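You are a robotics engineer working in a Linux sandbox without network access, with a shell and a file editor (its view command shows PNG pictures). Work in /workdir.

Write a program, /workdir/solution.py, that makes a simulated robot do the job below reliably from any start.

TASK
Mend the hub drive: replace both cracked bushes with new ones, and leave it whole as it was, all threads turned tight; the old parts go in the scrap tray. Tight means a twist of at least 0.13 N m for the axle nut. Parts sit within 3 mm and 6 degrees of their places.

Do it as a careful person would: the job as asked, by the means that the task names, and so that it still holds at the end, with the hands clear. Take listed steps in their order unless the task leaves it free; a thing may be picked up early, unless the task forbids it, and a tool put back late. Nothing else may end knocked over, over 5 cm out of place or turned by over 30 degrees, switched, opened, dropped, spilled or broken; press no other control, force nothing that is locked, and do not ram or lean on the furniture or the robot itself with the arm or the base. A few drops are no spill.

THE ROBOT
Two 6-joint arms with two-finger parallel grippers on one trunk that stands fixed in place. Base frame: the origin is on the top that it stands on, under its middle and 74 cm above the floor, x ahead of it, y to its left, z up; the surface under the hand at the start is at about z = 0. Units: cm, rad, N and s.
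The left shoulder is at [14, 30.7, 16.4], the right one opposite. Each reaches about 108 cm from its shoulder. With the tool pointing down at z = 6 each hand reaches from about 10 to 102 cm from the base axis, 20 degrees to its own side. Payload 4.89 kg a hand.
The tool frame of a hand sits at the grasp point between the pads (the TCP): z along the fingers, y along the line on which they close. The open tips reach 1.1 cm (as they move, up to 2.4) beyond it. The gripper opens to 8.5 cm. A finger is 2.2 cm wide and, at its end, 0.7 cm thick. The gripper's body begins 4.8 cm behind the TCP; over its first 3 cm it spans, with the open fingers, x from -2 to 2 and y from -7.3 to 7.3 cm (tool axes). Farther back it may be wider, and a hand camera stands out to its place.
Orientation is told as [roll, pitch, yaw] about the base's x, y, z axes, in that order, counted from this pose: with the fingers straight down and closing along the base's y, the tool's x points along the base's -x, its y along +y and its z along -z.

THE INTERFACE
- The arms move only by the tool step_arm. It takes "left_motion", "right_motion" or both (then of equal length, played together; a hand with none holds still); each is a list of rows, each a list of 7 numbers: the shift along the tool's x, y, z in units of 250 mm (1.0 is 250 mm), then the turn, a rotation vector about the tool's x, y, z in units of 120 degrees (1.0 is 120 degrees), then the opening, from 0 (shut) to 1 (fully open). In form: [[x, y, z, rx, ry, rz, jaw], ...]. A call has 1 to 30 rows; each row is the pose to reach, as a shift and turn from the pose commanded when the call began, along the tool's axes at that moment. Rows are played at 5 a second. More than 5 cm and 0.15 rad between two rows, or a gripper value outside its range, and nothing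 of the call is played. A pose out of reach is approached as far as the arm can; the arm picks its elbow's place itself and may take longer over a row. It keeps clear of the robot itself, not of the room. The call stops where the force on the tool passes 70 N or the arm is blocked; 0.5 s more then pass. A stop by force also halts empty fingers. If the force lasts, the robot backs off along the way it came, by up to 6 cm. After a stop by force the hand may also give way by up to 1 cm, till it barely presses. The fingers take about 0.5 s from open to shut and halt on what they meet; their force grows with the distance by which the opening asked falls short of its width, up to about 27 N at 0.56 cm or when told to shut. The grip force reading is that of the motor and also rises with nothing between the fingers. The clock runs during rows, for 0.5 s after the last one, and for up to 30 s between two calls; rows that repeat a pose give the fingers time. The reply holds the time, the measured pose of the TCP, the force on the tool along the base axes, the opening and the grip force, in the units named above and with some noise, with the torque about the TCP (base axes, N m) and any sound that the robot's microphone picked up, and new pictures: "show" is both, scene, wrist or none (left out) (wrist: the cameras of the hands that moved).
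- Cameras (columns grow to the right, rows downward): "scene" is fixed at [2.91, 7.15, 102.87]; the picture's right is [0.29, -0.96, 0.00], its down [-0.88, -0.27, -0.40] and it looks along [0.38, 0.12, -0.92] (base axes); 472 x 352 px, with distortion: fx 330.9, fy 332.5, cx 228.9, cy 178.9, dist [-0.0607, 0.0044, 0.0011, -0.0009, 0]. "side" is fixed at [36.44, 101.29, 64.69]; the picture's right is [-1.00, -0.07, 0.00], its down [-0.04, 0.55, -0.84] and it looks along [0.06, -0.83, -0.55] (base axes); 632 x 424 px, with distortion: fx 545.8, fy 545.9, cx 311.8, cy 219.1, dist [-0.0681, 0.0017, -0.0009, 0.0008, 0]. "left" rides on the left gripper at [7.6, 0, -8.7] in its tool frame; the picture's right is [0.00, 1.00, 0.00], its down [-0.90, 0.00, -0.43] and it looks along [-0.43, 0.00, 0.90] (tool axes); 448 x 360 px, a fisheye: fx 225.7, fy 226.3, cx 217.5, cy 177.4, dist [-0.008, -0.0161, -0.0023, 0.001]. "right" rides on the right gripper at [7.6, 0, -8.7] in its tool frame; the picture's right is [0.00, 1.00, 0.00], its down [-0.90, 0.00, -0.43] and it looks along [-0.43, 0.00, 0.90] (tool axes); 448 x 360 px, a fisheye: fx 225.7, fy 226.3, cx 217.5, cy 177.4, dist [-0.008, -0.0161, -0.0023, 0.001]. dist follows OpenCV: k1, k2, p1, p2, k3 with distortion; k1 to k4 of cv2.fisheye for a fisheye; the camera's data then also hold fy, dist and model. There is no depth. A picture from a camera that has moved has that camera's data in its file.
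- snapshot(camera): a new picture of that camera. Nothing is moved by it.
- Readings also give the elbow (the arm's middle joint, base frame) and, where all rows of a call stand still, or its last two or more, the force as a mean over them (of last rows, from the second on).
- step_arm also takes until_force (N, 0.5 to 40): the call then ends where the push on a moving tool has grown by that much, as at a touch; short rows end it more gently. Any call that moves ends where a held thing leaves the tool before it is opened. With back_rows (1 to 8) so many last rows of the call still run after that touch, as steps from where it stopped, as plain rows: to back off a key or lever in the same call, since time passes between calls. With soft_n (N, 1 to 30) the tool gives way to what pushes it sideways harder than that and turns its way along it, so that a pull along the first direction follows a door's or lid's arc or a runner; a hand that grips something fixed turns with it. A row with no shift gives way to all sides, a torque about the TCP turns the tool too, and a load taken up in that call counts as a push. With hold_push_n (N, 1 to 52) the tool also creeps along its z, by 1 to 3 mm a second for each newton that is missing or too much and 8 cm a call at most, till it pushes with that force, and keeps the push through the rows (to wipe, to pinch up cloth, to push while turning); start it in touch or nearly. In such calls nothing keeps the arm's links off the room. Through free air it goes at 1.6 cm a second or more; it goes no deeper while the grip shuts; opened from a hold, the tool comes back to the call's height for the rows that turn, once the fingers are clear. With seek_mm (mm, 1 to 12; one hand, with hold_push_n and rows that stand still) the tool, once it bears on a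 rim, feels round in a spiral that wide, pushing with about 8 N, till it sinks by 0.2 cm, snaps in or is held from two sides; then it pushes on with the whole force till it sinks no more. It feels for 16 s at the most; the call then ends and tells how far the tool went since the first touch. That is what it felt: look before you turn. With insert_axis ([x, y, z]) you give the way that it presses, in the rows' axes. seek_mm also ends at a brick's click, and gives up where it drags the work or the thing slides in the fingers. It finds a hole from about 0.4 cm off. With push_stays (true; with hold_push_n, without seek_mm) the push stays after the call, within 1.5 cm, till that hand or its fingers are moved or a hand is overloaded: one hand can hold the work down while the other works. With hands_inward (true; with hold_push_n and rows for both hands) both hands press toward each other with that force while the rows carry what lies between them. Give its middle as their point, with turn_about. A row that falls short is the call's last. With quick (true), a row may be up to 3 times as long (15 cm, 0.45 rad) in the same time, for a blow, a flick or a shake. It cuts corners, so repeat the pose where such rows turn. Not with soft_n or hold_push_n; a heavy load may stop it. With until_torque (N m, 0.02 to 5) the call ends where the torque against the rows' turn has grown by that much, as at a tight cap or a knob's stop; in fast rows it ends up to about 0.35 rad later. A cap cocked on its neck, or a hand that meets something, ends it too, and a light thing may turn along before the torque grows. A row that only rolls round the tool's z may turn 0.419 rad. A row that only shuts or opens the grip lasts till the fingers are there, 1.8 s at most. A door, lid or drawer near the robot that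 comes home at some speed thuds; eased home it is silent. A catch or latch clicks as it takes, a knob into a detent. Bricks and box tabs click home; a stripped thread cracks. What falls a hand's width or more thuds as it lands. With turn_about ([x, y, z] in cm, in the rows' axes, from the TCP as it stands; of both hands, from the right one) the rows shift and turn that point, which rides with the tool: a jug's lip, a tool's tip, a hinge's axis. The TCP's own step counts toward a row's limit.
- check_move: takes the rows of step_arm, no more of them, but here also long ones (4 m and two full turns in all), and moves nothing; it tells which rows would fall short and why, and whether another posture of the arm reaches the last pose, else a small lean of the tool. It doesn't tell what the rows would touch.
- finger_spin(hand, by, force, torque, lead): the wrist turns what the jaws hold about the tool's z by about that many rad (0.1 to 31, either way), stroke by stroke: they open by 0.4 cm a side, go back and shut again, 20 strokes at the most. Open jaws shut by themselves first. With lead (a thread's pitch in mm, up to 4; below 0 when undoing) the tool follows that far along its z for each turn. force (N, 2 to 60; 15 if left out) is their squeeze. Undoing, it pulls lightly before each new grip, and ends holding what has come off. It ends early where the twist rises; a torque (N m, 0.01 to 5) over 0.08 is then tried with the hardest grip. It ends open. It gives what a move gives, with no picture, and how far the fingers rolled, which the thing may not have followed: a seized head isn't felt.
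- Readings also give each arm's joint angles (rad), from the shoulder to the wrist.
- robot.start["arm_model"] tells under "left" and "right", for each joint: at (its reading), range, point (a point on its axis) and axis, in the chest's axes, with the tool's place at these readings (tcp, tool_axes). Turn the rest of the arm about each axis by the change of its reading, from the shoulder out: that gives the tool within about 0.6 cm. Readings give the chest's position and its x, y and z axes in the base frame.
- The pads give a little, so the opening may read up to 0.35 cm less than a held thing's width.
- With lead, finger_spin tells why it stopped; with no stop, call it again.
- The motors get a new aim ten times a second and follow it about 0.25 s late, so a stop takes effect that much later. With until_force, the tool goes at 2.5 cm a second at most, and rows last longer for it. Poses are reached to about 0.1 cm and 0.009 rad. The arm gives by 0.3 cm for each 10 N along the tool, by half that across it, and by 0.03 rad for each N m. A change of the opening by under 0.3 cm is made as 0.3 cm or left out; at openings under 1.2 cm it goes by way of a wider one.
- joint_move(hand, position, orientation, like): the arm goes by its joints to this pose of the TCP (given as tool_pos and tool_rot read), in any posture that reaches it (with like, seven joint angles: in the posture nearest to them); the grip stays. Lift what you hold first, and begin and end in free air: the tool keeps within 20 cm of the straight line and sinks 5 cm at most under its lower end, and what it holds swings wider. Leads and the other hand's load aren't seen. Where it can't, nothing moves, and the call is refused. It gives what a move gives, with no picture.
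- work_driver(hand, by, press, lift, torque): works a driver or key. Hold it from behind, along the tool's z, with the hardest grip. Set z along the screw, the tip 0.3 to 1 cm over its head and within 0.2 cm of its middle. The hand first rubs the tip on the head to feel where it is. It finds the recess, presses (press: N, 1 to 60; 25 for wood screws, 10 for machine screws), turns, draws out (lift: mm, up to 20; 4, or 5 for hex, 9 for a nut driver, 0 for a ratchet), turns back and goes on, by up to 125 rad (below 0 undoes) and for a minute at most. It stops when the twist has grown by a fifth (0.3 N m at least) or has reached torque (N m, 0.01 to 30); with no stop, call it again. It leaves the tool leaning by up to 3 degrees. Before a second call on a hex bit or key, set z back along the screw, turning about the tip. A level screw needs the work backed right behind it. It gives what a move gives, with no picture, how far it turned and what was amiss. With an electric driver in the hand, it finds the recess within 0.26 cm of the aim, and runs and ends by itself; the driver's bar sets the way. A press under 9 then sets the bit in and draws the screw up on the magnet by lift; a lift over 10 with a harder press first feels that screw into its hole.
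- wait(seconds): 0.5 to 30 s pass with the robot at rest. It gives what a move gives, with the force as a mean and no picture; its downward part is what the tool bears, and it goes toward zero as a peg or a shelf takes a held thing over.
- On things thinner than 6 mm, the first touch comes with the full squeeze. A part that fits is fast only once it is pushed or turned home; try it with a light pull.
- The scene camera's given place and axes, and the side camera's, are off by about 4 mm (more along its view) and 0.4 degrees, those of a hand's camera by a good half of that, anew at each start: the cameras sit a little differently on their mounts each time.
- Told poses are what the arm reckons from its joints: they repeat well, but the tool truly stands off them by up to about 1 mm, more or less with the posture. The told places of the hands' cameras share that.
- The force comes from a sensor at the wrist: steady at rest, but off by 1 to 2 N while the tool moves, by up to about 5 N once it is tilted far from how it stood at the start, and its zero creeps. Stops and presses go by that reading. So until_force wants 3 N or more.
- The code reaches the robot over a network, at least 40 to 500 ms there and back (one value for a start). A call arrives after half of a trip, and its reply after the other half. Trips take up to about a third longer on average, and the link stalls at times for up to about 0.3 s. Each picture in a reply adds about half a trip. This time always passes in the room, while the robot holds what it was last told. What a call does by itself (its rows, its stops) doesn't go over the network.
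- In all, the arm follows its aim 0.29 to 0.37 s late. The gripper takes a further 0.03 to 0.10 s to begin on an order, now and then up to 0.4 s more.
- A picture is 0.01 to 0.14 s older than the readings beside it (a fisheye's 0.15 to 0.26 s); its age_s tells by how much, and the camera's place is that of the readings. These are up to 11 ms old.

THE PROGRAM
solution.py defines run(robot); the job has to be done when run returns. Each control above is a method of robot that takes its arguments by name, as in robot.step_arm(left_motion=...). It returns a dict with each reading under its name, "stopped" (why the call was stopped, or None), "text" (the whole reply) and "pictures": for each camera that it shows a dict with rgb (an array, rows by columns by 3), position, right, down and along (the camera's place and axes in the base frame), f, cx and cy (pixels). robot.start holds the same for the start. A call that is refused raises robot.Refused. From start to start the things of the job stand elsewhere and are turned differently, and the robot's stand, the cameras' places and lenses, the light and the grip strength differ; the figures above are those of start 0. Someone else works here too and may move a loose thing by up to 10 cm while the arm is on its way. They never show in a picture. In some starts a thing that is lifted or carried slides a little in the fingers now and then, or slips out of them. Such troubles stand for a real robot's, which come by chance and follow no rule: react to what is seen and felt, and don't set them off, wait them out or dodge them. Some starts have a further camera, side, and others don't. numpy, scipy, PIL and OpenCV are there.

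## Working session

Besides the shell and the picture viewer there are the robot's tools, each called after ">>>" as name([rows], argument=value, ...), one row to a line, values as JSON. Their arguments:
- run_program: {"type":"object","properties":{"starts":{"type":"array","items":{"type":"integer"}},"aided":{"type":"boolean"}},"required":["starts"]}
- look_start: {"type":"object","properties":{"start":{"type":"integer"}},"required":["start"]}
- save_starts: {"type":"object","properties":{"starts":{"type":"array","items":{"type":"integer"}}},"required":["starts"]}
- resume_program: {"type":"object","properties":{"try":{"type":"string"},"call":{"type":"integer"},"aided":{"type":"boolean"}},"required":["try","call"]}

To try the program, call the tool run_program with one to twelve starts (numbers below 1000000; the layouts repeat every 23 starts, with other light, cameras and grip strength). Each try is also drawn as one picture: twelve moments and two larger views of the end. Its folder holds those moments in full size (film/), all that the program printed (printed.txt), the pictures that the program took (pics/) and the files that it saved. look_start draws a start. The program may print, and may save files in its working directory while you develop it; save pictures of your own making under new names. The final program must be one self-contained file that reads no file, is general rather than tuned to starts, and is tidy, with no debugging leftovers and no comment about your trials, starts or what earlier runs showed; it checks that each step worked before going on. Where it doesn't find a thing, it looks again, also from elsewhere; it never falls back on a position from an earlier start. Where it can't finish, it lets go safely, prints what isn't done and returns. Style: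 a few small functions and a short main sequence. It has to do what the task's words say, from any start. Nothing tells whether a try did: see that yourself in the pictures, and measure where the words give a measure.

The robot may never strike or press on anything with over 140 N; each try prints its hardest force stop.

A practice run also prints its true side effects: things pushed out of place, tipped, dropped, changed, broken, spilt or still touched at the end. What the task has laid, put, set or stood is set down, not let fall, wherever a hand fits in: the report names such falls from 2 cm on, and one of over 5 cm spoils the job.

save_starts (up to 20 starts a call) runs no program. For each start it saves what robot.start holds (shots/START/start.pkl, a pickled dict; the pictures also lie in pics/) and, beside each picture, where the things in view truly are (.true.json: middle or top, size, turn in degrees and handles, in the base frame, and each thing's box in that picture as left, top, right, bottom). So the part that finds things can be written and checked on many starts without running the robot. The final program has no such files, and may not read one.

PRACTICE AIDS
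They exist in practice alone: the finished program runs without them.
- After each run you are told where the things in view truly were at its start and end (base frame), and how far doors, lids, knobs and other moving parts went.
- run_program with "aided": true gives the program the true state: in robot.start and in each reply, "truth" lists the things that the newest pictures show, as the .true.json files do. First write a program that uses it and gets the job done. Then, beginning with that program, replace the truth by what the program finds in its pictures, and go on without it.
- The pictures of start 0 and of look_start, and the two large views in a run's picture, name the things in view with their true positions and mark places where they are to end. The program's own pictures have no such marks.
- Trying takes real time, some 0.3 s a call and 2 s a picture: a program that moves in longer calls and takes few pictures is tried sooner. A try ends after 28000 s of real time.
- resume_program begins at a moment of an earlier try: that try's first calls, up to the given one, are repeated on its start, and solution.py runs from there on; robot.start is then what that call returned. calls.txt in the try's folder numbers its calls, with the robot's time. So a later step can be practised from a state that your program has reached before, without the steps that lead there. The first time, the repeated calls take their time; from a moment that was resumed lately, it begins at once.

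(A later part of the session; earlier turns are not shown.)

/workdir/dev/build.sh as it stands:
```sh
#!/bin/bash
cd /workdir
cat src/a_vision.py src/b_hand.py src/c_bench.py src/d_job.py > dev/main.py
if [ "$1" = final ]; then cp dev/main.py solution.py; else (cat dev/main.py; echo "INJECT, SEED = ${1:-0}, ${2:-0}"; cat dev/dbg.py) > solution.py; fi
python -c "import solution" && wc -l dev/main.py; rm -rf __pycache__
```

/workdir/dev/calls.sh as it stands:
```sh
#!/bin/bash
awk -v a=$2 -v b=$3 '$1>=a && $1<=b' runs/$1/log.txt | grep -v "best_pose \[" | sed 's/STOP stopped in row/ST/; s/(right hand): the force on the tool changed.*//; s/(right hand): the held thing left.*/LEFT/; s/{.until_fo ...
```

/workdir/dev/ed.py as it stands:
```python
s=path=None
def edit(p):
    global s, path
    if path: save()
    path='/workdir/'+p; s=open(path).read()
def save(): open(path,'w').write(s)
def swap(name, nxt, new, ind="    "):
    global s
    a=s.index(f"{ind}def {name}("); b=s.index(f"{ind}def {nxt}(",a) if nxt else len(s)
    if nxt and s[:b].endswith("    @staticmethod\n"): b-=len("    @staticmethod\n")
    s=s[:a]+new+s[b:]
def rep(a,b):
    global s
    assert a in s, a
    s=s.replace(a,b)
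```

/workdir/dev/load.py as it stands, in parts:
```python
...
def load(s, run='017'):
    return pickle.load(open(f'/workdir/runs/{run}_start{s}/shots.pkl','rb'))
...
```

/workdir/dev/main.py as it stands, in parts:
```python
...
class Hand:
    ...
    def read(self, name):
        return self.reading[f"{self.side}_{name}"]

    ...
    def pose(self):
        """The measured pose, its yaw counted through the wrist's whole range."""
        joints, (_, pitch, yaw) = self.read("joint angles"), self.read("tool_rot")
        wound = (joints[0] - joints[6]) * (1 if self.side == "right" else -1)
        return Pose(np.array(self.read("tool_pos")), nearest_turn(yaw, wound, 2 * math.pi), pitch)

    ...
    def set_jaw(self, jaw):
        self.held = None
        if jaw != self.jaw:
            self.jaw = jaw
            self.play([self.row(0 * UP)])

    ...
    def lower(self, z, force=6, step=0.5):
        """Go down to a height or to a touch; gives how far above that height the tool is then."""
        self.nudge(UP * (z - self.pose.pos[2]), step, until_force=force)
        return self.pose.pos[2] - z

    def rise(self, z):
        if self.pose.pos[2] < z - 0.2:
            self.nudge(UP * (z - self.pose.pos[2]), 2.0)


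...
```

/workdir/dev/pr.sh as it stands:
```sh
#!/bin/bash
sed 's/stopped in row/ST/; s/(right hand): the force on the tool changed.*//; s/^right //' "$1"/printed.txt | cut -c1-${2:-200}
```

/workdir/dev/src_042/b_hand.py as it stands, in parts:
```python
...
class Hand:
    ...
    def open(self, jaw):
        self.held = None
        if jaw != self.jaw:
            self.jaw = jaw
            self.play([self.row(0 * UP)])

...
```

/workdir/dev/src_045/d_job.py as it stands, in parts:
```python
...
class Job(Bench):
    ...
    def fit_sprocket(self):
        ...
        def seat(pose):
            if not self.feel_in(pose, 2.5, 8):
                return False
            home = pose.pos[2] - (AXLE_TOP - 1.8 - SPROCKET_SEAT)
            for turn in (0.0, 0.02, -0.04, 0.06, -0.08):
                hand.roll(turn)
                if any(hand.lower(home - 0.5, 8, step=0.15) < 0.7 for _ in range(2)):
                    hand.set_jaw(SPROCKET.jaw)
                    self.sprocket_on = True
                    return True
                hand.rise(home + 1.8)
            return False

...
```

View /workdir/dev/spr_cmp.png

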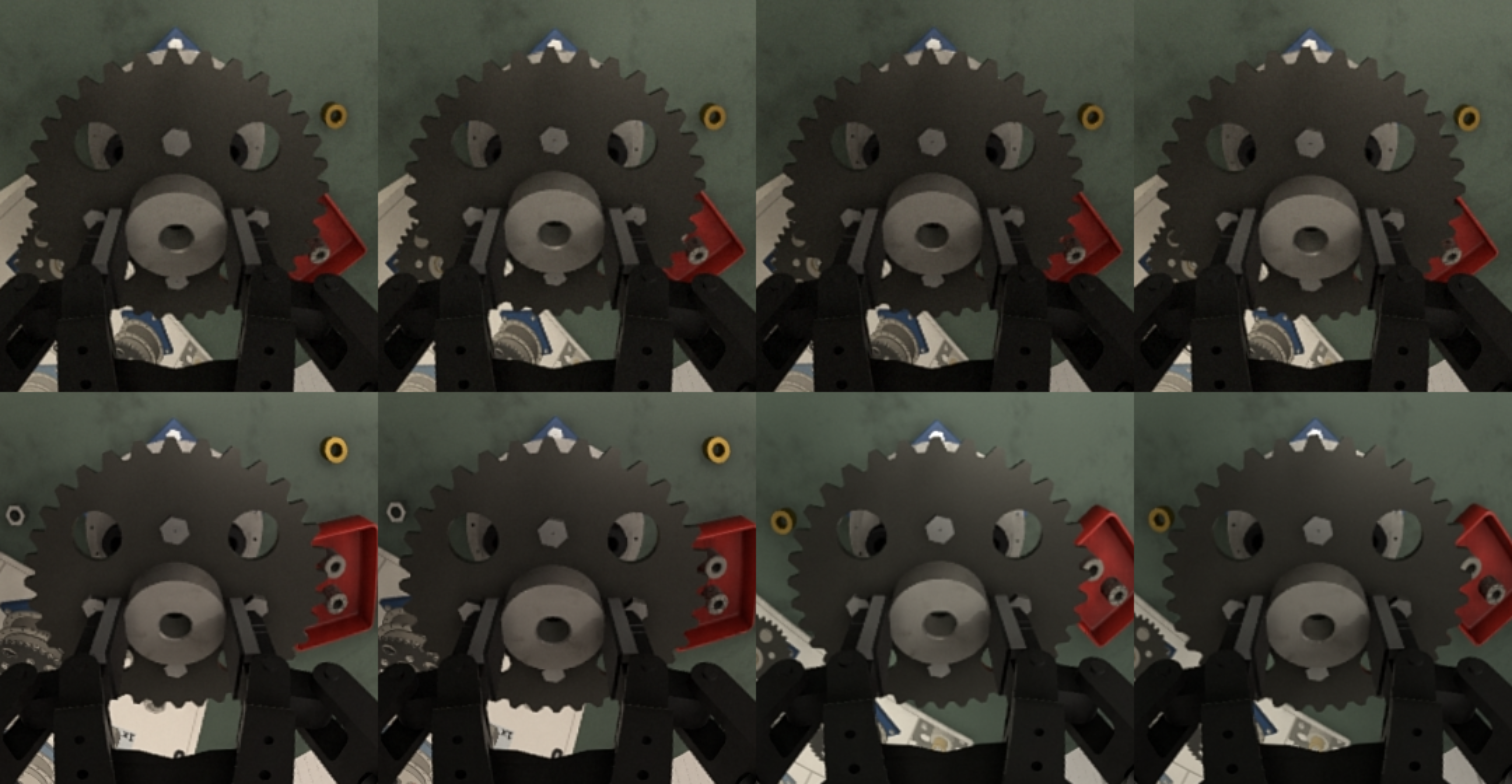

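```bash
cd /workdir && python - <<'EOF'
import json
for r,a,b in (('045_start232',248,308),('044_start214',262,331),('045_start235',244,279),('045_start228',246,300),('045_start228',333,375)):
    j=lambda n: json.load(open(f'runs/{r}/pics/{n}_right.json'))
    L=[l.split() for l in open(f'runs/{r}/calls.txt')]
    ja=j(a)
    if r=='045_start232': print(ja.keys())
    ta,tb=ja.get('time_s'),j(b).get('time_s')
    T=[float(l[1]) for l in L]
    if ta: print(r,[round(T[i]-T[i-1],1) for i in range(1,len(T)) if ta<T[i]<=tb])
EOF
dev/calls.sh 020_start3 206 232 140; dev/calls.sh 042_start142 382 410 140
```

```text
dict_keys(['position', 'right', 'down', 'along', 'f', 'cx', 'cy', 'fy', 'dist', 'model', 'age_s'])
 206 414 . PIC 206
 206 414 . TRUE chain sprocket (31.4, 3.1, 16.6) -90.0 0
 206 414 fit sprocket [Pl([31.42 3.08 16.56],0.00,False),0.70] from Pl([31.46 3.15 16.56],0.00,False)
 206 414 < has_slid False
 206 414 < bring Po([31.5 3.01 16.75],0.78,-0.00)
 206 414 > feel_in Po([31.5 3.01 16.75],0.78,-0.00) 1.50 8
 207 417 . r [31.44, 3.11, 17.08] [0.002, 0.001, 0.784] F [-0.4, 2.0, -4.0] Tz -0.02 gap 4.03 uf8 
 208 418 . r [31.52, 2.99, 17.03] [0.002, 0.001, 0.784] F [-0.4, 2.1, -4.2] Tz -0.01 gap 4.03 
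 209 422 . r [31.5, 3.01, 15.3] [0.002, 0.001, 0.784] F [-0.6, 2.2, -4.1] Tz 0.0 gap 4.03 uf8 
 209 422 < feel_in True
 210 424 . r [31.5, 3.01, 15.3] [0.002, 0.001, 0.784] F [-0.7, 1.9, -4.0] Tz 0.0 gap 4.03 
 211 425 . r [31.5, 3.01, 15.3] [0.002, 0.0, 0.784] F [-0.2, 2.0, -2.3] Tz -0.02 gap 4.03 uf8 ST 4 
 212 427 . r [31.5, 3.01, 15.3] [0.002, 0.0, 0.784] F [-0.3, 1.9, -2.1] Tz -0.01 gap 4.03 uf8 ST 4 
 213 428 . r [31.51, 3.01, 15.3] [0.0, 0.0, 0.809] F [0.0, 2.3, -3.0] Tz -0.01 gap 4.03 
 214 429 . r [31.51, 3.01, 15.3] [0.002, 0.002, 0.809] F [0.0, 2.6, -2.4] Tz -0.02 gap 4.03 uf8 ST 4 
 215 431 . r [31.51, 3.01, 15.3] [0.002, 0.002, 0.809] F [-0.1, 2.5, -2.4] Tz -0.01 gap 4.03 uf8 ST 4 
 216 432 . r [31.51, 3.01, 15.29] [0.002, 0.0, 0.773] F [-0.4, 1.8, -2.9] Tz 0.0 gap 4.03 
 217 434 . r [31.51, 3.01, 15.29] [0.002, 0.0, 0.773] F [-0.5, 2.0, -2.2] Tz -0.01 gap 4.03 uf8 ST 5 
 218 435 . r [31.51, 3.01, 15.29] [0.002, 0.0, 0.773] F [0.0, 2.1, -2.0] Tz 0.0 gap 4.03 uf8 ST 4 
 219 436 . r [31.51, 3.01, 15.29] [0.0, 0.0, 0.827] F [-0.1, 1.4, -2.7] Tz 0.0 gap 4.03 
 220 438 . r [31.51, 3.01, 15.29] [0.0, 0.0, 0.827] F [-0.2, 1.7, -2.0] Tz 0.0 gap 4.03 uf8 ST 4 
 221 440 . r [31.51, 3.01, 15.29] [0.0, 0.0, 0.827] F [0.0, 2.1, -2.2] Tz -0.01 gap 4.03 uf8 ST 4 
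 222 441 . r [31.51, 3.01, 15.29] [0.0, 0.0, 0.75] F [-0.7, 1.9, -2.8] Tz -0.02 gap 4.03 
 223 442 . r [31.51, 3.01, 15.29] [0.0, 0.0, 0.75] F [-0.2, 1.8, -2.8] Tz -0.01 gap 4.03 uf8 ST 4 
 224 444 . r [31.51, 3.01, 15.29] [0.0, 0.0, 0.752] F [-0.3, 1.6, -2.7] Tz -0.02 gap 4.03 uf8 ST 4 
 224 444 > park
 225 444 < best_pose Po([ 42.99 -18.51 4.7 ],0.71,-0.00)
 226 446 . r [31.48, 2.99, 19.65] [0.0, 0.002, 0.75] F [-0.8, 1.8, -5.4] Tz -0.04 gap 4.03 
 227 448 . r [42.99, -18.53, 19.58] [0.0, 0.0, 0.712] F [-0.9, 2.5, -4.3] Tz -0.01 gap 4.03 
 227 448 > set_down 4.70
 228 454 . r [42.97, -18.54, 5.97] [0.0, 0.0, 0.711] F [-0.6, 1.6, -4.3] Tz -0.01 gap 4.03 uf9 
 229 458 . r [42.95, -18.54, 4.7] [-0.003, 0.0, 0.71] F [-1.0, 2.0, -2.2] Tz -0.03 gap 4.03 uf7 ST 12 
 230 459 . r [42.95, -18.54, 4.7] [0.004, 0.004, 0.71] F [-0.5, 1.2, 0.2] Tz -0.02 gap 5.92 
 231 460 . r [42.94, -18.54, 9.29] [0.004, 0.004, 0.71] F [-0.3, 1.5, -0.2] Tz -0.03 gap 5.92 
 231 460 < set_down True
 231 460 > bring sprocket [31.51 3.02 0. ] 12.05 fn
 231 460 > fetch sprocket
 231 460 > pick sprocket
 231 460 > find sprocket
 232 460 < best_pose Po([ 43. -18.5 4.75],0.71,0)
 382 803 . PIC 382
 382 803 . TRUE chain sprocket (31.3, 13.0, 16.7) -90.0 0
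 382 803 fit sprocket [Pl([31.23 12.95 16.6 ],0.00,False),0.71] from Pl([31.31 12.99 16.6 ],0.00,False)
 382 803 < has_slid False
 382 803 < bring Po([31.45 12.98 16.77],0.78,0.00)
 382 803 > feel_in Po([31.45 12.98 16.77],0.78,0.00) 2.50 8
 383 806 . r [31.29, 12.99, 17.11] [-0.002, 0.002, 0.782] F [0.2, 0.4, -3.9] Tz 0.01 gap 4.05 uf8 
 384 807 . r [31.42, 12.95, 17.14] [-0.002, 0.002, 0.782] F [0.1, 0.7, -4.1] Tz 0.0 gap 4.05 
 385 808 . r [31.42, 12.95, 17.14] [-0.002, 0.002, 0.782] F [0.1, 0.5, -4.1] Tz 0.0 gap 4.05 
 386 810 . r [31.5, 12.96, 17.09] [-0.002, 0.002, 0.782] F [0.2, 0.7, -4.4] Tz 0.0 gap 4.05 
 387 816 . r [31.48, 12.97, 14.24] [-0.002, 0.002, 0.782] F [0.1, 0.7, -4.3] Tz 0.02 gap 4.05 uf8 
 387 816 < feel_in True
 388 818 . r [31.48, 12.97, 14.25] [-0.002, 0.002, 0.782] F [0.1, 0.8, -4.2] Tz 0.02 gap 4.05 
 389 822 . r [31.47, 13.01, 12.7] [0.0, 0.002, 0.782] F [-0.1, 0.7, -2.5] Tz 0.01 gap 4.05 uf8 ST 15 
 390 823 . r [31.47, 13.01, 12.7] [0.0, 0.002, 0.782] F [0.3, 0.9, -2.6] Tz 0.02 gap 4.05 uf8 ST 5 
 391 825 . r [31.47, 13.01, 14.17] [-0.002, 0.002, 0.782] F [0.3, 0.3, -4.8] Tz -0.03 gap 4.05 
 392 826 . r [31.44, 13.0, 14.25] [-0.002, 0.002, 0.799] F [0.3, 0.8, -4.9] Tz -0.03 gap 4.05 
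 393 830 . r [31.5, 13.01, 12.69] [-0.002, 0.0, 0.799] F [0.3, 0.7, -2.3] Tz 0.0 gap 4.05 uf8 ST 14 
 394 832 . r [31.5, 13.01, 12.69] [-0.002, 0.0, 0.799] F [0.3, 0.9, -2.0] Tz 0.0 gap 4.05 uf8 ST 5 
 395 833 . r [31.49, 12.98, 14.21] [-0.002, 0.002, 0.799] F [-0.1, 0.5, -4.7] Tz -0.02 gap 4.05 
 396 834 . r [31.47, 13.0, 14.25] [-0.002, 0.001, 0.761] F [0.2, 0.8, -4.6] Tz -0.03 gap 4.05 
 397 836 . r [31.51, 13.03, 13.9] [-0.002, 0.0, 0.763] F [0.8, 1.6, -3.2] Tz 0.04 gap 4.05 uf8 ST 6 
 398 839 . r [31.48, 13.02, 12.68] [-0.002, 0.002, 0.763] F [0.8, 0.8, -2.3] Tz 0.04 gap 4.05 uf8 ST 12 
 399 841 . r [31.47, 13.03, 14.26] [-0.002, 0.002, 0.761] F [0.1, 0.5, -4.7] Tz -0.01 gap 4.05 
 400 842 . r [31.47, 13.03, 14.27] [-0.002, 0.002, 0.82] F [0.1, 0.6, -4.8] Tz -0.01 gap 4.05 
 401 844 . r [31.49, 13.02, 13.93] [-0.002, 0.0, 0.819] F [0.4, 1.0, -3.0] Tz -0.07 gap 4.05 uf8 ST 6 
 402 846 . r [31.5, 13.04, 13.84] [-0.002, 0.002, 0.817] F [-0.1, 0.8, -4.7] Tz -0.06 gap 4.05 uf8 ST 5 
 403 847 . r [31.49, 13.04, 14.27] [-0.001, 0.002, 0.818] F [0.1, 0.5, -4.5] Tz -0.01 gap 4.05 
 404 848 . r [31.49, 13.04, 14.32] [-0.002, 0.002, 0.743] F [-0.1, 0.7, -4.7] Tz -0.02 gap 4.05 
 405 850 . r [31.5, 13.06, 13.94] [-0.002, 0.002, 0.743] F [0.0, -1.2, -0.2] Tz 0.05 gap 4.05 uf8 ST 6 
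 406 852 . r [31.49, 13.07, 13.92] [-0.002, 0.002, 0.743] F [0.1, 0.9, -3.4] Tz 0.0 gap 4.05 uf8 ST 4 
 407 853 . r [31.47, 13.05, 14.22] [-0.002, 0.002, 0.743] F [0.3, 0.4, -4.6] Tz -0.01 gap 4.05 
 407 853 > take_off sprocket [31.44 12.97 0. ] 7.70 fn
 408 857 . r [31.44, 13.01, 19.61] [-0.002, 0.002, 0.743] F [0.2, 0.4, -4.2] Tz -0.02 gap 4.05 uf35 
 408 857 > park
 409 857 < best_pose Po([21.26 -3.24 4.72],0.71,0.00)
 410 860 . r [21.22, -3.24, 19.5] [0.002, 0.002, 0.707] F [-0.2, 1.1, -4.4] Tz 0.0 gap 4.05 
 410 860 > set_down 4.72 1.00
```

```bash
cd /workdir && awk '{print $4}' runs/045_start232/calls.txt | sort | uniq -c; tail -3 runs/046_start232/log.txt | cut -c1-100; python - <<'EOF'
import json,glob,os
for r,a,b in (('045_start232',248,308),('044_start214',262,331),('045_start235',244,279),('045_start228',246,300),('045_start228',333,375)):
    pics=sorted(int(os.path.basename(f)[:3]) for f in glob.glob(f'runs/{r}/pics/*_right.png'))[1:]
    L=[l.split() for l in open(f'runs/{r}/calls.txt')]
    snaps=[i for i,l in enumerate(L) if l[3]=='snapshot']
    if len(snaps)!=len(pics): print(len(snaps),len(pics)); continue
    i,k=snaps[pics.index(a)],snaps[pics.index(b)]
    print(r,i+1,[round(float(L[j][1])-float(L[j-1][1]),1) for j in range(i+1,k)])
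EOF
```

```text
     18 check_move
     35 snapshot
    310 step_arm
 299   714  . r [31.47, 8.03, 15.16] [0.005, 0.004, -2.791] F [-0.1, -0.5, -0.1] Tz -0.04 gap 3.6  
 300   716  . r [31.44, 8.06, 29.95] [0.005, 0.002, -2.799] F [-0.3, -0.2, 0.4] Tz -0.05 gap 3.6  
 300   716 mount [np.float64(0.11082), np.float64(0.19885), np.float64(-0.03558), np.float64(-0.0054
045_start232 206 [2.5, 1.5, 1.5, 1.6, 4.6, 1.6, 1.5, 1.5, 1.5, 2.4, 1.5, 1.5, 1.5, 1.5, 2.2, 1.5, 1.5, 1.5, 1.5, 3.9, 1.5, 1.5, 1.5, 1.5, 4.1, 1.6, 3.7, 1.9, 1.5, 1.5, 2.1, 3.3, 1.5, 1.5, 2.1, 1.8, 1.5, 1.5, 2.1, 1.7, 1.5, 1.5, 2.0, 1.8, 1.5, 4.1, 0.5, 2.9, 6.7, 3.0, 1.5, 2.0, 0.4, 2.2, 1.5]
044_start214 222 [2.1, 1.2, 1.2, 4.8, 1.2, 1.3, 1.2, 1.2, 2.4, 1.3, 1.2, 1.2, 1.3, 1.9, 1.2, 1.2, 1.3, 1.2, 2.3, 1.3, 1.2, 1.2, 1.3, 2.5, 1.4, 1.2, 1.3, 1.2, 2.6, 1.3, 1.2, 1.2, 1.3, 4.6, 1.3, 3.7, 1.7, 1.2, 1.3, 3.5, 1.6, 1.2, 1.2, 1.8, 3.1, 1.3, 1.2, 1.8, 1.5, 1.3, 1.2, 1.7, 1.6, 1.2, 3.8, 0.2, 2.4, 6.5, 2.7, 1.3, 1.6, 0.2, 1.9, 1.4]
045_start235 204 [2.4, 1.5, 6.8, 1.6, 3.6, 1.8, 1.4, 1.5, 1.7, 3.4, 1.5, 1.4, 1.8, 3.4, 1.4, 1.5, 1.8, 1.8, 1.4, 1.5, 1.8, 4.0, 0.3, 2.8, 6.7, 2.7, 1.4, 1.9, 0.3, 2.0, 1.5]
045_start228 207 [2.3, 1.3, 1.3, 4.6, 1.4, 1.3, 1.3, 1.3, 1.8, 1.3, 1.4, 1.3, 1.3, 1.8, 1.3, 1.3, 1.3, 1.3, 5.3, 1.3, 3.5, 1.6, 1.3, 1.3, 2.5, 1.5, 1.3, 1.3, 1.8, 1.5, 1.2, 1.3, 2.0, 1.6, 1.3, 1.3, 2.0, 1.5, 1.2, 3.9, 0.3, 2.3, 6.5, 3.0, 1.3, 1.7, 0.2, 2.0, 1.3]
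045_start228 288 [2.2, 1.3, 1.3, 1.3, 2.4, 1.3, 1.2, 1.4, 6.9, 1.3, 3.4, 1.6, 1.3, 1.4, 1.8, 3.2, 1.3, 1.3, 3.6, 1.6, 1.4, 1.3, 1.9, 1.5, 1.3, 1.3, 1.9, 1.6, 1.3, 3.9, 0.3, 2.3, 6.5, 2.6, 1.3, 1.7, 0.3, 1.9, 1.3]
```

```bash
cd /workdir && PYTHONPATH=dev:$PYTHONPATH python - <<'EOF'
from ed import *
edit('src/d_job.py')
rep('''                if any(hand.lower(home - 0.5, 8, step=0.15) < 0.7 for _ in range(2)):
''','''                pins_in = any(hand.lower(home - 0.5, 8, step=0.15) < 1.3 for _ in range(2))
                if pins_in and hand.lower(home - 0.5, 15, step=0.15) < 1.1:
''')
save()
EOF
dev/build.sh; grep -n -A22 "def fit_sprocket" src/d_job.py
```

```text
1116 dev/main.py
246:    def fit_sprocket(self):
247-        hand = self.hand
248-
249-        def yaw(held):
250-            straight = nearest_turn(self.hub_yaw - held.spin, self.mid_yaw(self.axis), 2 * math.pi)
251-            return straight if self.wrist_allows(Pose(self.axis, straight, 0.0)) else nearest_turn(straight, 0.8, math.pi)
252-
253-        def seat(pose):
254-            if not self.feel_in(pose, 2.5, 8):
255-                return False
256-            home = pose.pos[2] - (AXLE_TOP - 1.8 - SPROCKET_SEAT)
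257-            for turn in (0.0, 0.02, -0.04, 0.06, -0.08):
258-                hand.roll(turn)
259-                pins_in = any(hand.lower(home - 0.5, 8, step=0.15) < 1.3 for _ in range(2))
260-                if pins_in and hand.lower(home - 0.5, 15, step=0.15) < 1.1:
261-                    hand.set_jaw(SPROCKET.jaw)
262-                    self.sprocket_on = True
263-                    return True
264-                hand.rise(home + 1.8)
265-            return False
266-
267-        self.fit_part(SPROCKET, self.axis, AXLE_TOP - 1.8, SPROCKET_SEAT, yaw, seat)
268-
```

>>> run_program(starts=[214,228,235,142,236,237,238,239], aided=true)

```text
start 214: the program ran to its end; ended at 651 s after 310 calls; force stops 0; side effects: none; picture: runs/047_start214/film.png
truly, at the start (base frame, cm): new bush middle [23.2, -17.3, 1.2], turned -16.0 degrees; new bush middle [46.1, 12.4, 1.2], turned 104.0 degrees; chain sprocket middle [31.5, 8.0, 9.5], turned -90.0 degrees; axle spacer middle [31.5, 8.0, 11.9], turned -90.0 degrees; axle nut middle [31.5, 8.0, 13.2], turned -90.0 degrees; scrap top [23.8, 24.8, 0.4], turned -88.0 degrees; leaflet middle [62.2, 15.9, 13.3], turned -89.0 degrees; blue plug middle [39.4, -36.6, 0.7], turned -90.0 degrees
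truly, at the end (base frame, cm): new bush middle [34.1, 10.5, 7.9], turned 29.0 degrees; new bush middle [34.0, 5.4, 7.9], turned 165.0 degrees; chain sprocket middle [31.5, 8.0, 9.5], turned -90.0 degrees; axle spacer middle [31.5, 7.9, 11.9], turned -47.0 degrees; axle nut middle [31.5, 8.0, 13.2], turned 112.0 degrees; cracked bush middle [23.3, 27.3, 1.6], turned -109.0 degrees; cracked bush middle [23.9, 22.2, 1.6], turned -64.0 degrees; scrap top [23.8, 24.8, 0.4], turned -88.0 degrees; scrap tray middle [23.8, 24.8, 1.8], turned -88.0 degrees; leaflet middle [62.2, 15.9, 13.3], turned -89.0 degrees
injected 0 slips 0

start 228: the program ran to its end; ended at 660 s after 302 calls; force stops 0; side effects: none; picture: runs/047_start228/film.png
truly, at the start (base frame, cm): new bush middle [21.4, 0.3, 1.2], turned -91.0 degrees; new bush middle [32.9, -16.3, 1.2], turned -97.0 degrees; chain sprocket middle [31.5, 3.0, 9.5], turned -90.0 degrees; axle spacer middle [31.5, 3.0, 11.9], turned -90.0 degrees; axle nut middle [31.5, 3.0, 13.2], turned -90.0 degrees; scrap top [30.6, 22.5, 0.4], turned -90.0 degrees; leaflet middle [58.3, 13.6, 13.3], turned -108.0 degrees
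truly, at the end (base frame, cm): new bush middle [34.1, 0.5, 7.9], turned 30.0 degrees; new bush middle [34.1, 5.6, 7.9], turned -52.0 degrees; chain sprocket middle [31.5, 3.0, 9.5], turned -89.0 degrees; axle spacer middle [31.4, 3.0, 11.9], turned -135.0 degrees; axle nut middle [31.5, 3.0, 13.2], turned -12.0 degrees; cracked bush middle [30.3, 24.9, 1.6], turned -109.0 degrees; cracked bush middle [30.7, 20.0, 1.6], turned -49.0 degrees; scrap top [30.6, 22.5, 0.4], turned -90.0 degrees; scrap tray middle [30.6, 22.5, 1.8], turned -90.0 degrees; leaflet middle [58.3, 13.6, 13.3], turned -108.0 degrees
injected 0 slips 0

start 235: the program ran to its end; ended at 733 s after 328 calls; force stops 0; side effects: none; picture: runs/047_start235/film.png
truly, at the start (base frame, cm): new bush middle [21.1, -4.6, 1.2], turned 109.0 degrees; new bush middle [33.8, -10.0, 1.2], turned 11.0 degrees; chain sprocket middle [31.5, 3.0, 9.5], turned -90.0 degrees; axle spacer middle [31.5, 3.0, 11.9], turned -90.0 degrees; axle nut middle [31.5, 3.0, 13.2], turned -90.0 degrees; scrap top [17.2, 9.6, 0.4], turned -96.0 degrees; leaflet middle [51.8, 15.4, 13.3], turned -89.0 degrees
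truly, at the end (base frame, cm): new bush middle [34.0, 0.5, 7.9], turned -179.0 degrees; new bush middle [34.0, 5.5, 7.9], turned 59.0 degrees; chain sprocket middle [31.5, 3.1, 9.5], turned -90.0 degrees; axle spacer middle [31.5, 3.0, 11.9], turned -106.0 degrees; axle nut middle [31.5, 3.0, 13.2], turned 98.0 degrees; cracked bush middle [17.3, 11.9, 1.6], turned -124.0 degrees; cracked bush middle [16.9, 7.3, 1.6], turned -49.0 degrees; scrap top [17.2, 9.6, 0.4], turned -96.0 degrees; leaflet middle [51.8, 15.4, 13.3], turned -89.0 degrees; scrap tray middle [17.2, 9.6, 1.8], turned -96.0 degrees
injected 0 slips 0

start 142: the program ran to its end; ended at 719 s after 331 calls; force stops 0; side effects: none; picture: runs/047_start142/film.png
truly, at the start (base frame, cm): new bush middle [26.4, -9.2, 1.2], turned 168.0 degrees; new bush middle [26.2, -4.1, 1.2], turned 72.0 degrees; chain sprocket middle [31.5, 13.0, 9.5], turned -90.0 degrees; axle spacer middle [31.5, 13.0, 11.9], turned -90.0 degrees; axle nut middle [31.5, 13.0, 13.2], turned -90.0 degrees; scrap top [36.1, 28.7, 0.4], turned -74.0 degrees; leaflet middle [60.4, 4.3, 13.3], turned -88.0 degrees; scrap tray middle [36.1, 28.7, 1.8], turned -74.0 degrees
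truly, at the end (base frame, cm): new bush middle [34.1, 15.6, 7.9], turned -148.0 degrees; new bush middle [34.1, 10.5, 7.9], turned 118.0 degrees; chain sprocket middle [31.5, 13.0, 9.5], turned -90.0 degrees; axle spacer middle [31.4, 13.0, 11.9], turned -47.0 degrees; axle nut middle [31.5, 13.0, 13.2], turned -77.0 degrees; cracked bush middle [35.4, 30.8, 1.6], turned -124.0 degrees; cracked bush middle [36.8, 26.4, 1.6], turned -4.0 degrees; scrap top [36.1, 28.7, 0.4], turned -74.0 degrees; scrap tray middle [36.1, 28.7, 1.8], turned -74.0 degrees; leaflet middle [60.4, 4.3, 13.3], turned -88.0 degrees
injected 0 slips 1

start 236: the program ran to its end; ended at 762 s after 318 calls; force stops 0; side effects: none; picture: runs/047_start236/film.png
truly, at the start (base frame, cm): new bush middle [22.6, -19.5, 1.2], turned -106.0 degrees; new bush middle [45.3, 3.1, 1.2], turned -101.0 degrees; chain sprocket middle [31.5, 8.0, 9.5], turned -90.0 degrees; axle spacer middle [31.5, 8.0, 11.9], turned -90.0 degrees; axle nut middle [31.5, 8.0, 13.2], turned -90.0 degrees; scrap top [32.8, 22.9, 0.4], turned -102.0 degrees; leaflet middle [59.6, 12.5, 13.3], turned -93.0 degrees; scrap tray middle [32.8, 22.9, 1.8], turned -102.0 degrees; blue plug middle [39.4, -36.6, 0.7], turned -90.0 degrees; blue plug middle [39.4, -41.4, 0.7], turned -90.0 degrees
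truly, at the end (base frame, cm): new bush middle [34.0, 10.6, 7.9], turned -30.0 degrees; new bush middle [34.0, 5.5, 7.9], turned 28.0 degrees; chain sprocket middle [31.5, 8.0, 9.5], turned -90.0 degrees; axle spacer middle [31.4, 8.0, 11.9], turned -117.0 degrees; axle nut middle [31.5, 8.0, 13.2], turned 170.0 degrees; cracked bush middle [33.3, 25.1, 1.6], turned -124.0 degrees; cracked bush middle [32.3, 20.5, 1.6], turned -79.0 degrees; scrap top [32.8, 22.9, 0.4], turned -102.0 degrees; scrap tray middle [32.8, 22.9, 1.8], turned -102.0 degrees; leaflet middle [59.6, 12.5, 13.3], turned -93.0 degrees
injected 0 slips 0

start 237: the program ran to its end; ended at 582 s after 303 calls; force stops 0; side effects: none; picture: runs/047_start237/film.png
truly, at the start (base frame, cm): new bush middle [23.2, -17.3, 1.2], turned -16.0 degrees; new bush middle [46.1, 12.4, 1.2], turned 104.0 degrees; chain sprocket middle [31.5, 8.0, 9.5], turned -90.0 degrees; axle spacer middle [31.5, 8.0, 11.9], turned -90.0 degrees; axle nut middle [31.5, 8.0, 13.2], turned -90.0 degrees; scrap top [23.8, 24.8, 0.4], turned -88.0 degrees; leaflet middle [62.2, 15.9, 13.3], turned -89.0 degrees
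truly, at the end (base frame, cm): new bush middle [34.1, 10.6, 7.9], turned 30.0 degrees; new bush middle [34.0, 5.5, 7.9], turned 165.0 degrees; chain sprocket middle [31.5, 8.0, 9.5], turned -90.0 degrees; axle spacer middle [31.5, 7.9, 11.9], turned -105.0 degrees; axle nut middle [31.5, 8.0, 13.2], turned 173.0 degrees; cracked bush middle [23.7, 26.9, 1.6], turned -109.0 degrees; cracked bush middle [23.9, 22.3, 1.6], turned -64.0 degrees; scrap top [23.8, 24.8, 0.4], turned -88.0 degrees; scrap tray middle [23.8, 24.8, 1.8], turned -88.0 degrees; leaflet middle [62.2, 15.9, 13.3], turned -89.0 degrees
injected 0 slips 0

start 238: the program ran to its end; ended at 656 s after 381 calls; force stops 0; side effects: none; picture: runs/047_start238/film.png
truly, at the start (base frame, cm): new bush middle [22.4, -13.1, 1.2], turned -93.0 degrees; new bush middle [18.4, -21.3, 1.2], turned -115.0 degrees; chain sprocket middle [31.5, 3.0, 9.5], turned -90.0 degrees; axle spacer middle [31.5, 3.0, 11.9], turned -90.0 degrees; axle nut middle [31.5, 3.0, 13.2], turned -90.0 degrees; scrap top [28.5, 23.5, 0.4], turned -71.0 degrees; leaflet middle [53.9, 15.4, 13.3], turned -90.0 degrees; scrap tray middle [28.5, 23.5, 1.8], turned -71.0 degrees
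truly, at the end (base frame, cm): new bush middle [34.1, 0.5, 7.9], turned -48.0 degrees; new bush middle [34.1, 5.6, 7.9], turned 166.0 degrees; chain sprocket middle [31.5, 3.0, 9.5], turned -90.0 degrees; axle spacer middle [31.4, 3.0, 11.9], turned -30.0 degrees; axle nut middle [31.5, 3.0, 13.2], turned -132.0 degrees; cracked bush middle [27.4, 25.9, 1.6], turned -94.0 degrees; cracked bush middle [29.3, 21.2, 1.6], turned -49.0 degrees; scrap top [28.5, 23.5, 0.4], turned -71.0 degrees; leaflet middle [53.9, 15.4, 13.3], turned -90.0 degrees; scrap tray middle [28.5, 23.5, 1.8], turned -71.0 degrees
injected 0 slips 0

start 239: the program ran to its end; ended at 637 s after 297 calls; force stops 0; side effects: none; picture: runs/047_start239/film.png
truly, at the start (base frame, cm): new bush middle [20.2, -14.3, 1.2], turned 7.0 degrees; new bush middle [17.4, 4.9, 1.2], turned 108.0 degrees; chain sprocket middle [31.5, 8.0, 9.5], turned -90.0 degrees; axle spacer middle [31.5, 8.0, 11.9], turned -90.0 degrees; axle nut middle [31.5, 8.0, 13.2], turned -90.0 degrees; scrap top [17.3, 16.6, 0.4], turned 148.0 degrees; leaflet middle [55.9, 17.6, 13.3], turned -89.0 degrees
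truly, at the end (base frame, cm): new bush middle [34.0, 10.6, 7.9], turned 53.0 degrees; new bush middle [34.0, 5.5, 7.9], turned -28.0 degrees; chain sprocket middle [31.4, 8.0, 9.5], turned -90.0 degrees; axle spacer middle [31.5, 8.0, 11.9], turned -61.0 degrees; axle nut middle [31.5, 8.0, 13.2], turned 170.0 degrees; cracked bush middle [15.4, 17.7, 1.6], turned -64.0 degrees; cracked bush middle [19.3, 15.3, 1.6], turned 176.0 degrees; scrap top [17.3, 16.6, 0.4], turned 148.0 degrees; scrap tray middle [17.3, 16.6, 1.8], turned 148.0 degrees; leaflet middle [55.9, 17.6, 13.3], turned -89.0 degrees
injected 0 slips 0
```

```bash
cd /workdir && for d in runs/047_*; do echo == $d carries $(grep -c "> bring sprocket" $d/log.txt) slid $(grep -c "has_slid True" $d/log.txt); awk '/> fit_sprocket/,/> fit_spacer/' $d/log.txt | grep -E "\. r" | tail -3 | sed 's/STOP stopped in row/ST/; s/(right hand): the force on the tool changed.*//; s/{.until_force.: \([0-9]*\)}/uf\1/; s/  */ /g' | cut -c1-130; done; echo; grep -E "> tighten|< tighten" -B1 runs/047_*/log.txt | grep -B1 "< tighten True" | grep -o "start[0-9]*\|Tz [-0-9.]*" | paste - - - | head -8
```

```text
== runs/047_start142 carries 2 slid 0
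 233 495 . r [31.45, 13.03, 12.37] [0.0, -0.002, 0.777] F [0.3, 0.5, -1.8] Tz 0.01 gap 4.05 uf8 ST 16 
 234 496 . r [31.46, 13.03, 12.37] [0.0, -0.002, 0.777] F [-0.9, -1.2, 7.0] Tz 0.01 gap 4.05 uf15 
 235 498 . r [31.45, 13.03, 12.37] [0.0, -0.002, 0.777] F [0.1, 0.5, 0.9] Tz 0.0 gap 5.92 
== runs/047_start214 carries 1 slid 0
 212 438 . r [31.49, 7.94, 12.39] [-0.002, 0.002, 0.777] F [0.1, 0.2, -2.1] Tz 0.01 gap 4.05 uf8 ST 17 
 213 440 . r [31.5, 7.94, 12.38] [0.0, 0.0, 0.778] F [-0.9, -1.0, 6.7] Tz 0.06 gap 4.05 uf15 
 214 442 . r [31.5, 7.95, 12.38] [-0.001, 0.0, 0.777] F [0.3, 0.1, 0.6] Tz 0.02 gap 5.91 
== runs/047_start228 carries 1 slid 0
 214 458 . r [31.54, 3.07, 12.39] [-0.002, 0.003, 0.799] F [-0.3, 0.5, -2.3] Tz 0.01 gap 4.03 uf8 ST 17 
 215 460 . r [31.54, 3.07, 12.39] [-0.004, 0.002, 0.799] F [-1.2, -1.2, 6.5] Tz -0.01 gap 4.03 uf15 
 216 462 . r [31.54, 3.08, 12.39] [-0.004, 0.002, 0.799] F [-0.4, 0.3, 0.7] Tz 0.0 gap 5.93 
== runs/047_start235 carries 1 slid 0
 232 509 . r [31.54, 3.09, 12.42] [0.0, 0.004, 0.773] F [0.9, 0.5, -2.4] Tz 0.01 gap 4.04 uf8 ST 18 
 233 511 . r [31.54, 3.09, 12.42] [0.0, 0.004, 0.773] F [-0.3, -1.6, 7.4] Tz 0.06 gap 4.04 uf15 
 234 513 . r [31.54, 3.09, 12.41] [0.0, 0.004, 0.773] F [0.7, 0.7, -0.3] Tz -0.01 gap 5.92 
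== runs/047_start236 carries 1 slid 0
 230 534 . r [31.55, 8.09, 12.38] [0.002, -0.001, 0.778] F [0.7, 0.3, -2.5] Tz 0.02 gap 4.04 uf8 ST 16 
 231 536 . r [31.56, 8.09, 12.38] [0.002, -0.001, 0.778] F [-1.4, -2.3, 7.8] Tz 0.05 gap 4.04 uf15 
 232 538 . r [31.56, 8.1, 12.38] [0.002, -0.001, 0.778] F [0.5, 0.2, 0.4] Tz 0.01 gap 5.92 
== runs/047_start237 carries 1 slid 0
 214 406 . r [31.47, 8.04, 12.47] [0.002, 0.002, 0.79] F [0.2, -0.2, -2.1] Tz 0.01 gap 4.03 uf8 ST 17 
 215 408 . r [31.46, 8.05, 12.46] [-0.002, 0.002, 0.791] F [-2.1, -1.7, 7.6] Tz -0.02 gap 4.03 uf15 
 216 410 . r [31.46, 8.05, 12.46] [-0.002, 0.0, 0.791] F [-0.3, -0.1, 0.3] Tz 0.0 gap 5.92 
== runs/047_start238 carries 1 slid 0
 278 449 . r [31.55, 3.05, 12.43] [-0.005, 0.002, 0.773] F [0.3, -0.2, -2.0] Tz 0.03 gap 4.05 uf8 ST 17 
 279 451 . r [31.56, 3.05, 12.43] [-0.002, 0.002, 0.773] F [-0.9, -2.6, 8.0] Tz 0.05 gap 4.05 uf15 
 280 453 . r [31.56, 3.05, 12.43] [-0.002, 0.002, 0.773] F [0.2, -0.1, 0.9] Tz 0.02 gap 5.92 
== runs/047_start239 carries 1 slid 0
 208 440 . r [31.45, 8.08, 12.44] [0.003, -0.003, 0.795] F [0.0, 1.4, -3.6] Tz 0.0 gap 4.05 uf8 ST 17 
 209 442 . r [31.45, 8.09, 12.44] [0.001, -0.003, 0.795] F [-1.9, -0.7, 5.9] Tz 0.0 gap 4.05 uf15 
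 210 444 . r [31.45, 8.09, 12.44] [0.003, -0.003, 0.795] F [-0.4, 1.0, -0.9] Tz 0.0 gap 5.91 

start142	Tz 0.3	start142
start214	Tz 0.27	start214
start228	Tz 0.25	start228
start235	Tz 0.26	start235
start236	Tz 0.32	start236
start237	Tz 0.26	start237
start238	Tz 0.25	start238
start239	Tz 0.3	start239
```

```bash
cd /workdir && cat dev/main.py > solution.py && cat >> solution.py <<'EOF'


def run(robot):
    hand = Hand(robot, "right")
    hand.jaw = 0.0
    def show(tag):
        r = robot.snapshot(camera="right")
        print(tag, hand.pose.pos, hand.read("wrist_force"), [(t["centre"], t["tilt"]) for t in r["truth"] if t["name"] == "chain sprocket"])
    show("after first descent")
    print(hand.lower(12.42 - 0.5, 8, step=0.15)); show("8 N")
    print(hand.lower(12.42 - 0.5, 15, step=0.15)); show("15 N")
    hand.set_jaw(0.7); show("opened")
    hand.rise(25)
EOF
```

```text
(no output)
```

>>> resume_program(try="045_start235", call=209, aided=true)

```text
start 235: the program ran to its end; ended at 485 s after 8 calls; force stops 0; side effects: none; picture: runs/048_start235/film.png
truly, at the start (base frame, cm): new bush middle [21.1, -4.6, 1.2], turned 109.0 degrees; new bush middle [33.8, -10.0, 1.2], turned 11.0 degrees; chain sprocket middle [31.5, 3.0, 9.5], turned -90.0 degrees; axle spacer middle [31.5, 3.0, 11.9], turned -90.0 degrees; axle nut middle [31.5, 3.0, 13.2], turned -90.0 degrees; scrap top [17.2, 9.6, 0.4], turned -96.0 degrees; leaflet middle [51.8, 15.4, 13.3], turned -89.0 degrees
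truly, at the end (base frame, cm): new bush middle [34.0, 0.5, 7.9], turned -161.0 degrees; new bush middle [34.1, 5.5, 7.9], turned 57.0 degrees; chain sprocket middle [31.5, 3.0, 9.5], turned -90.0 degrees; axle spacer middle [40.8, -11.3, 0.7], turned -105.0 degrees; axle nut middle [24.6, -11.3, 0.7], turned -34.0 degrees; cracked bush middle [17.4, 12.0, 1.6], turned -124.0 degrees; cracked bush middle [16.9, 7.2, 1.6], turned -49.0 degrees; scrap top [17.2, 9.6, 0.4], turned -96.0 degrees; leaflet middle [51.8, 15.4, 13.3], turned -89.0 degrees; scrap tray middle [17.2, 9.6, 1.8], turned -96.0 degrees
after first descent [31.47  2.98 12.92] [0.7, 0.3, -3.3] [([31.5, 3.0, 9.5], 0)]
1.0
8 N [31.47  2.98 12.92] [0.3, 0.5, -2.7] [([31.5, 3.0, 9.5], 0)]
0.9600000000000009
15 N [31.47  2.98 12.88] [0.8, 0.9, -3.9] [([31.5, 3.0, 9.5], 0)]
opened [31.47  2.98 12.88] [0.1, 0.2, -0.6] [([31.5, 3.0, 9.5], 0)]
```

```bash
cd /workdir && PYTHONPATH=dev:$PYTHONPATH python - <<'EOF'
from ed import *
edit('src/d_job.py')
rep('step=0.15) < 1.3 for _ in range(2))','step=0.15) < 1.5 for _ in range(2))')
rep('15, step=0.15) < 1.1:','15, step=0.15) < 1.3:')
save()
EOF
dev/build.sh final; awk 'length>130' solution.py; grep -n -i -E "truth|trial|debug|open\(|inject" solution.py; tail -14 solution.py; mkdir -p dev/src_049; cp src/*.py dev/src_049/
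```

```text
1116 dev/main.py
        hand.set_jaw(max(hand.jaw, OLD_BUSH.jaw))
        hand.rise(30)


def run(robot):
    job = Job(robot)
    steps = [job.make_room, job.find_drive, job.strip_drive, job.swap_bushes, job.build_drive]
    try:
        while steps:
            steps[0]()
            steps.pop(0)
    except (Trouble, Slipped, robot.Refused) as trouble:
        print(f"Stopped: {trouble}. Not done:", ", ".join(step.__name__.replace("_", " ") for step in steps))
    job.withdraw()
```

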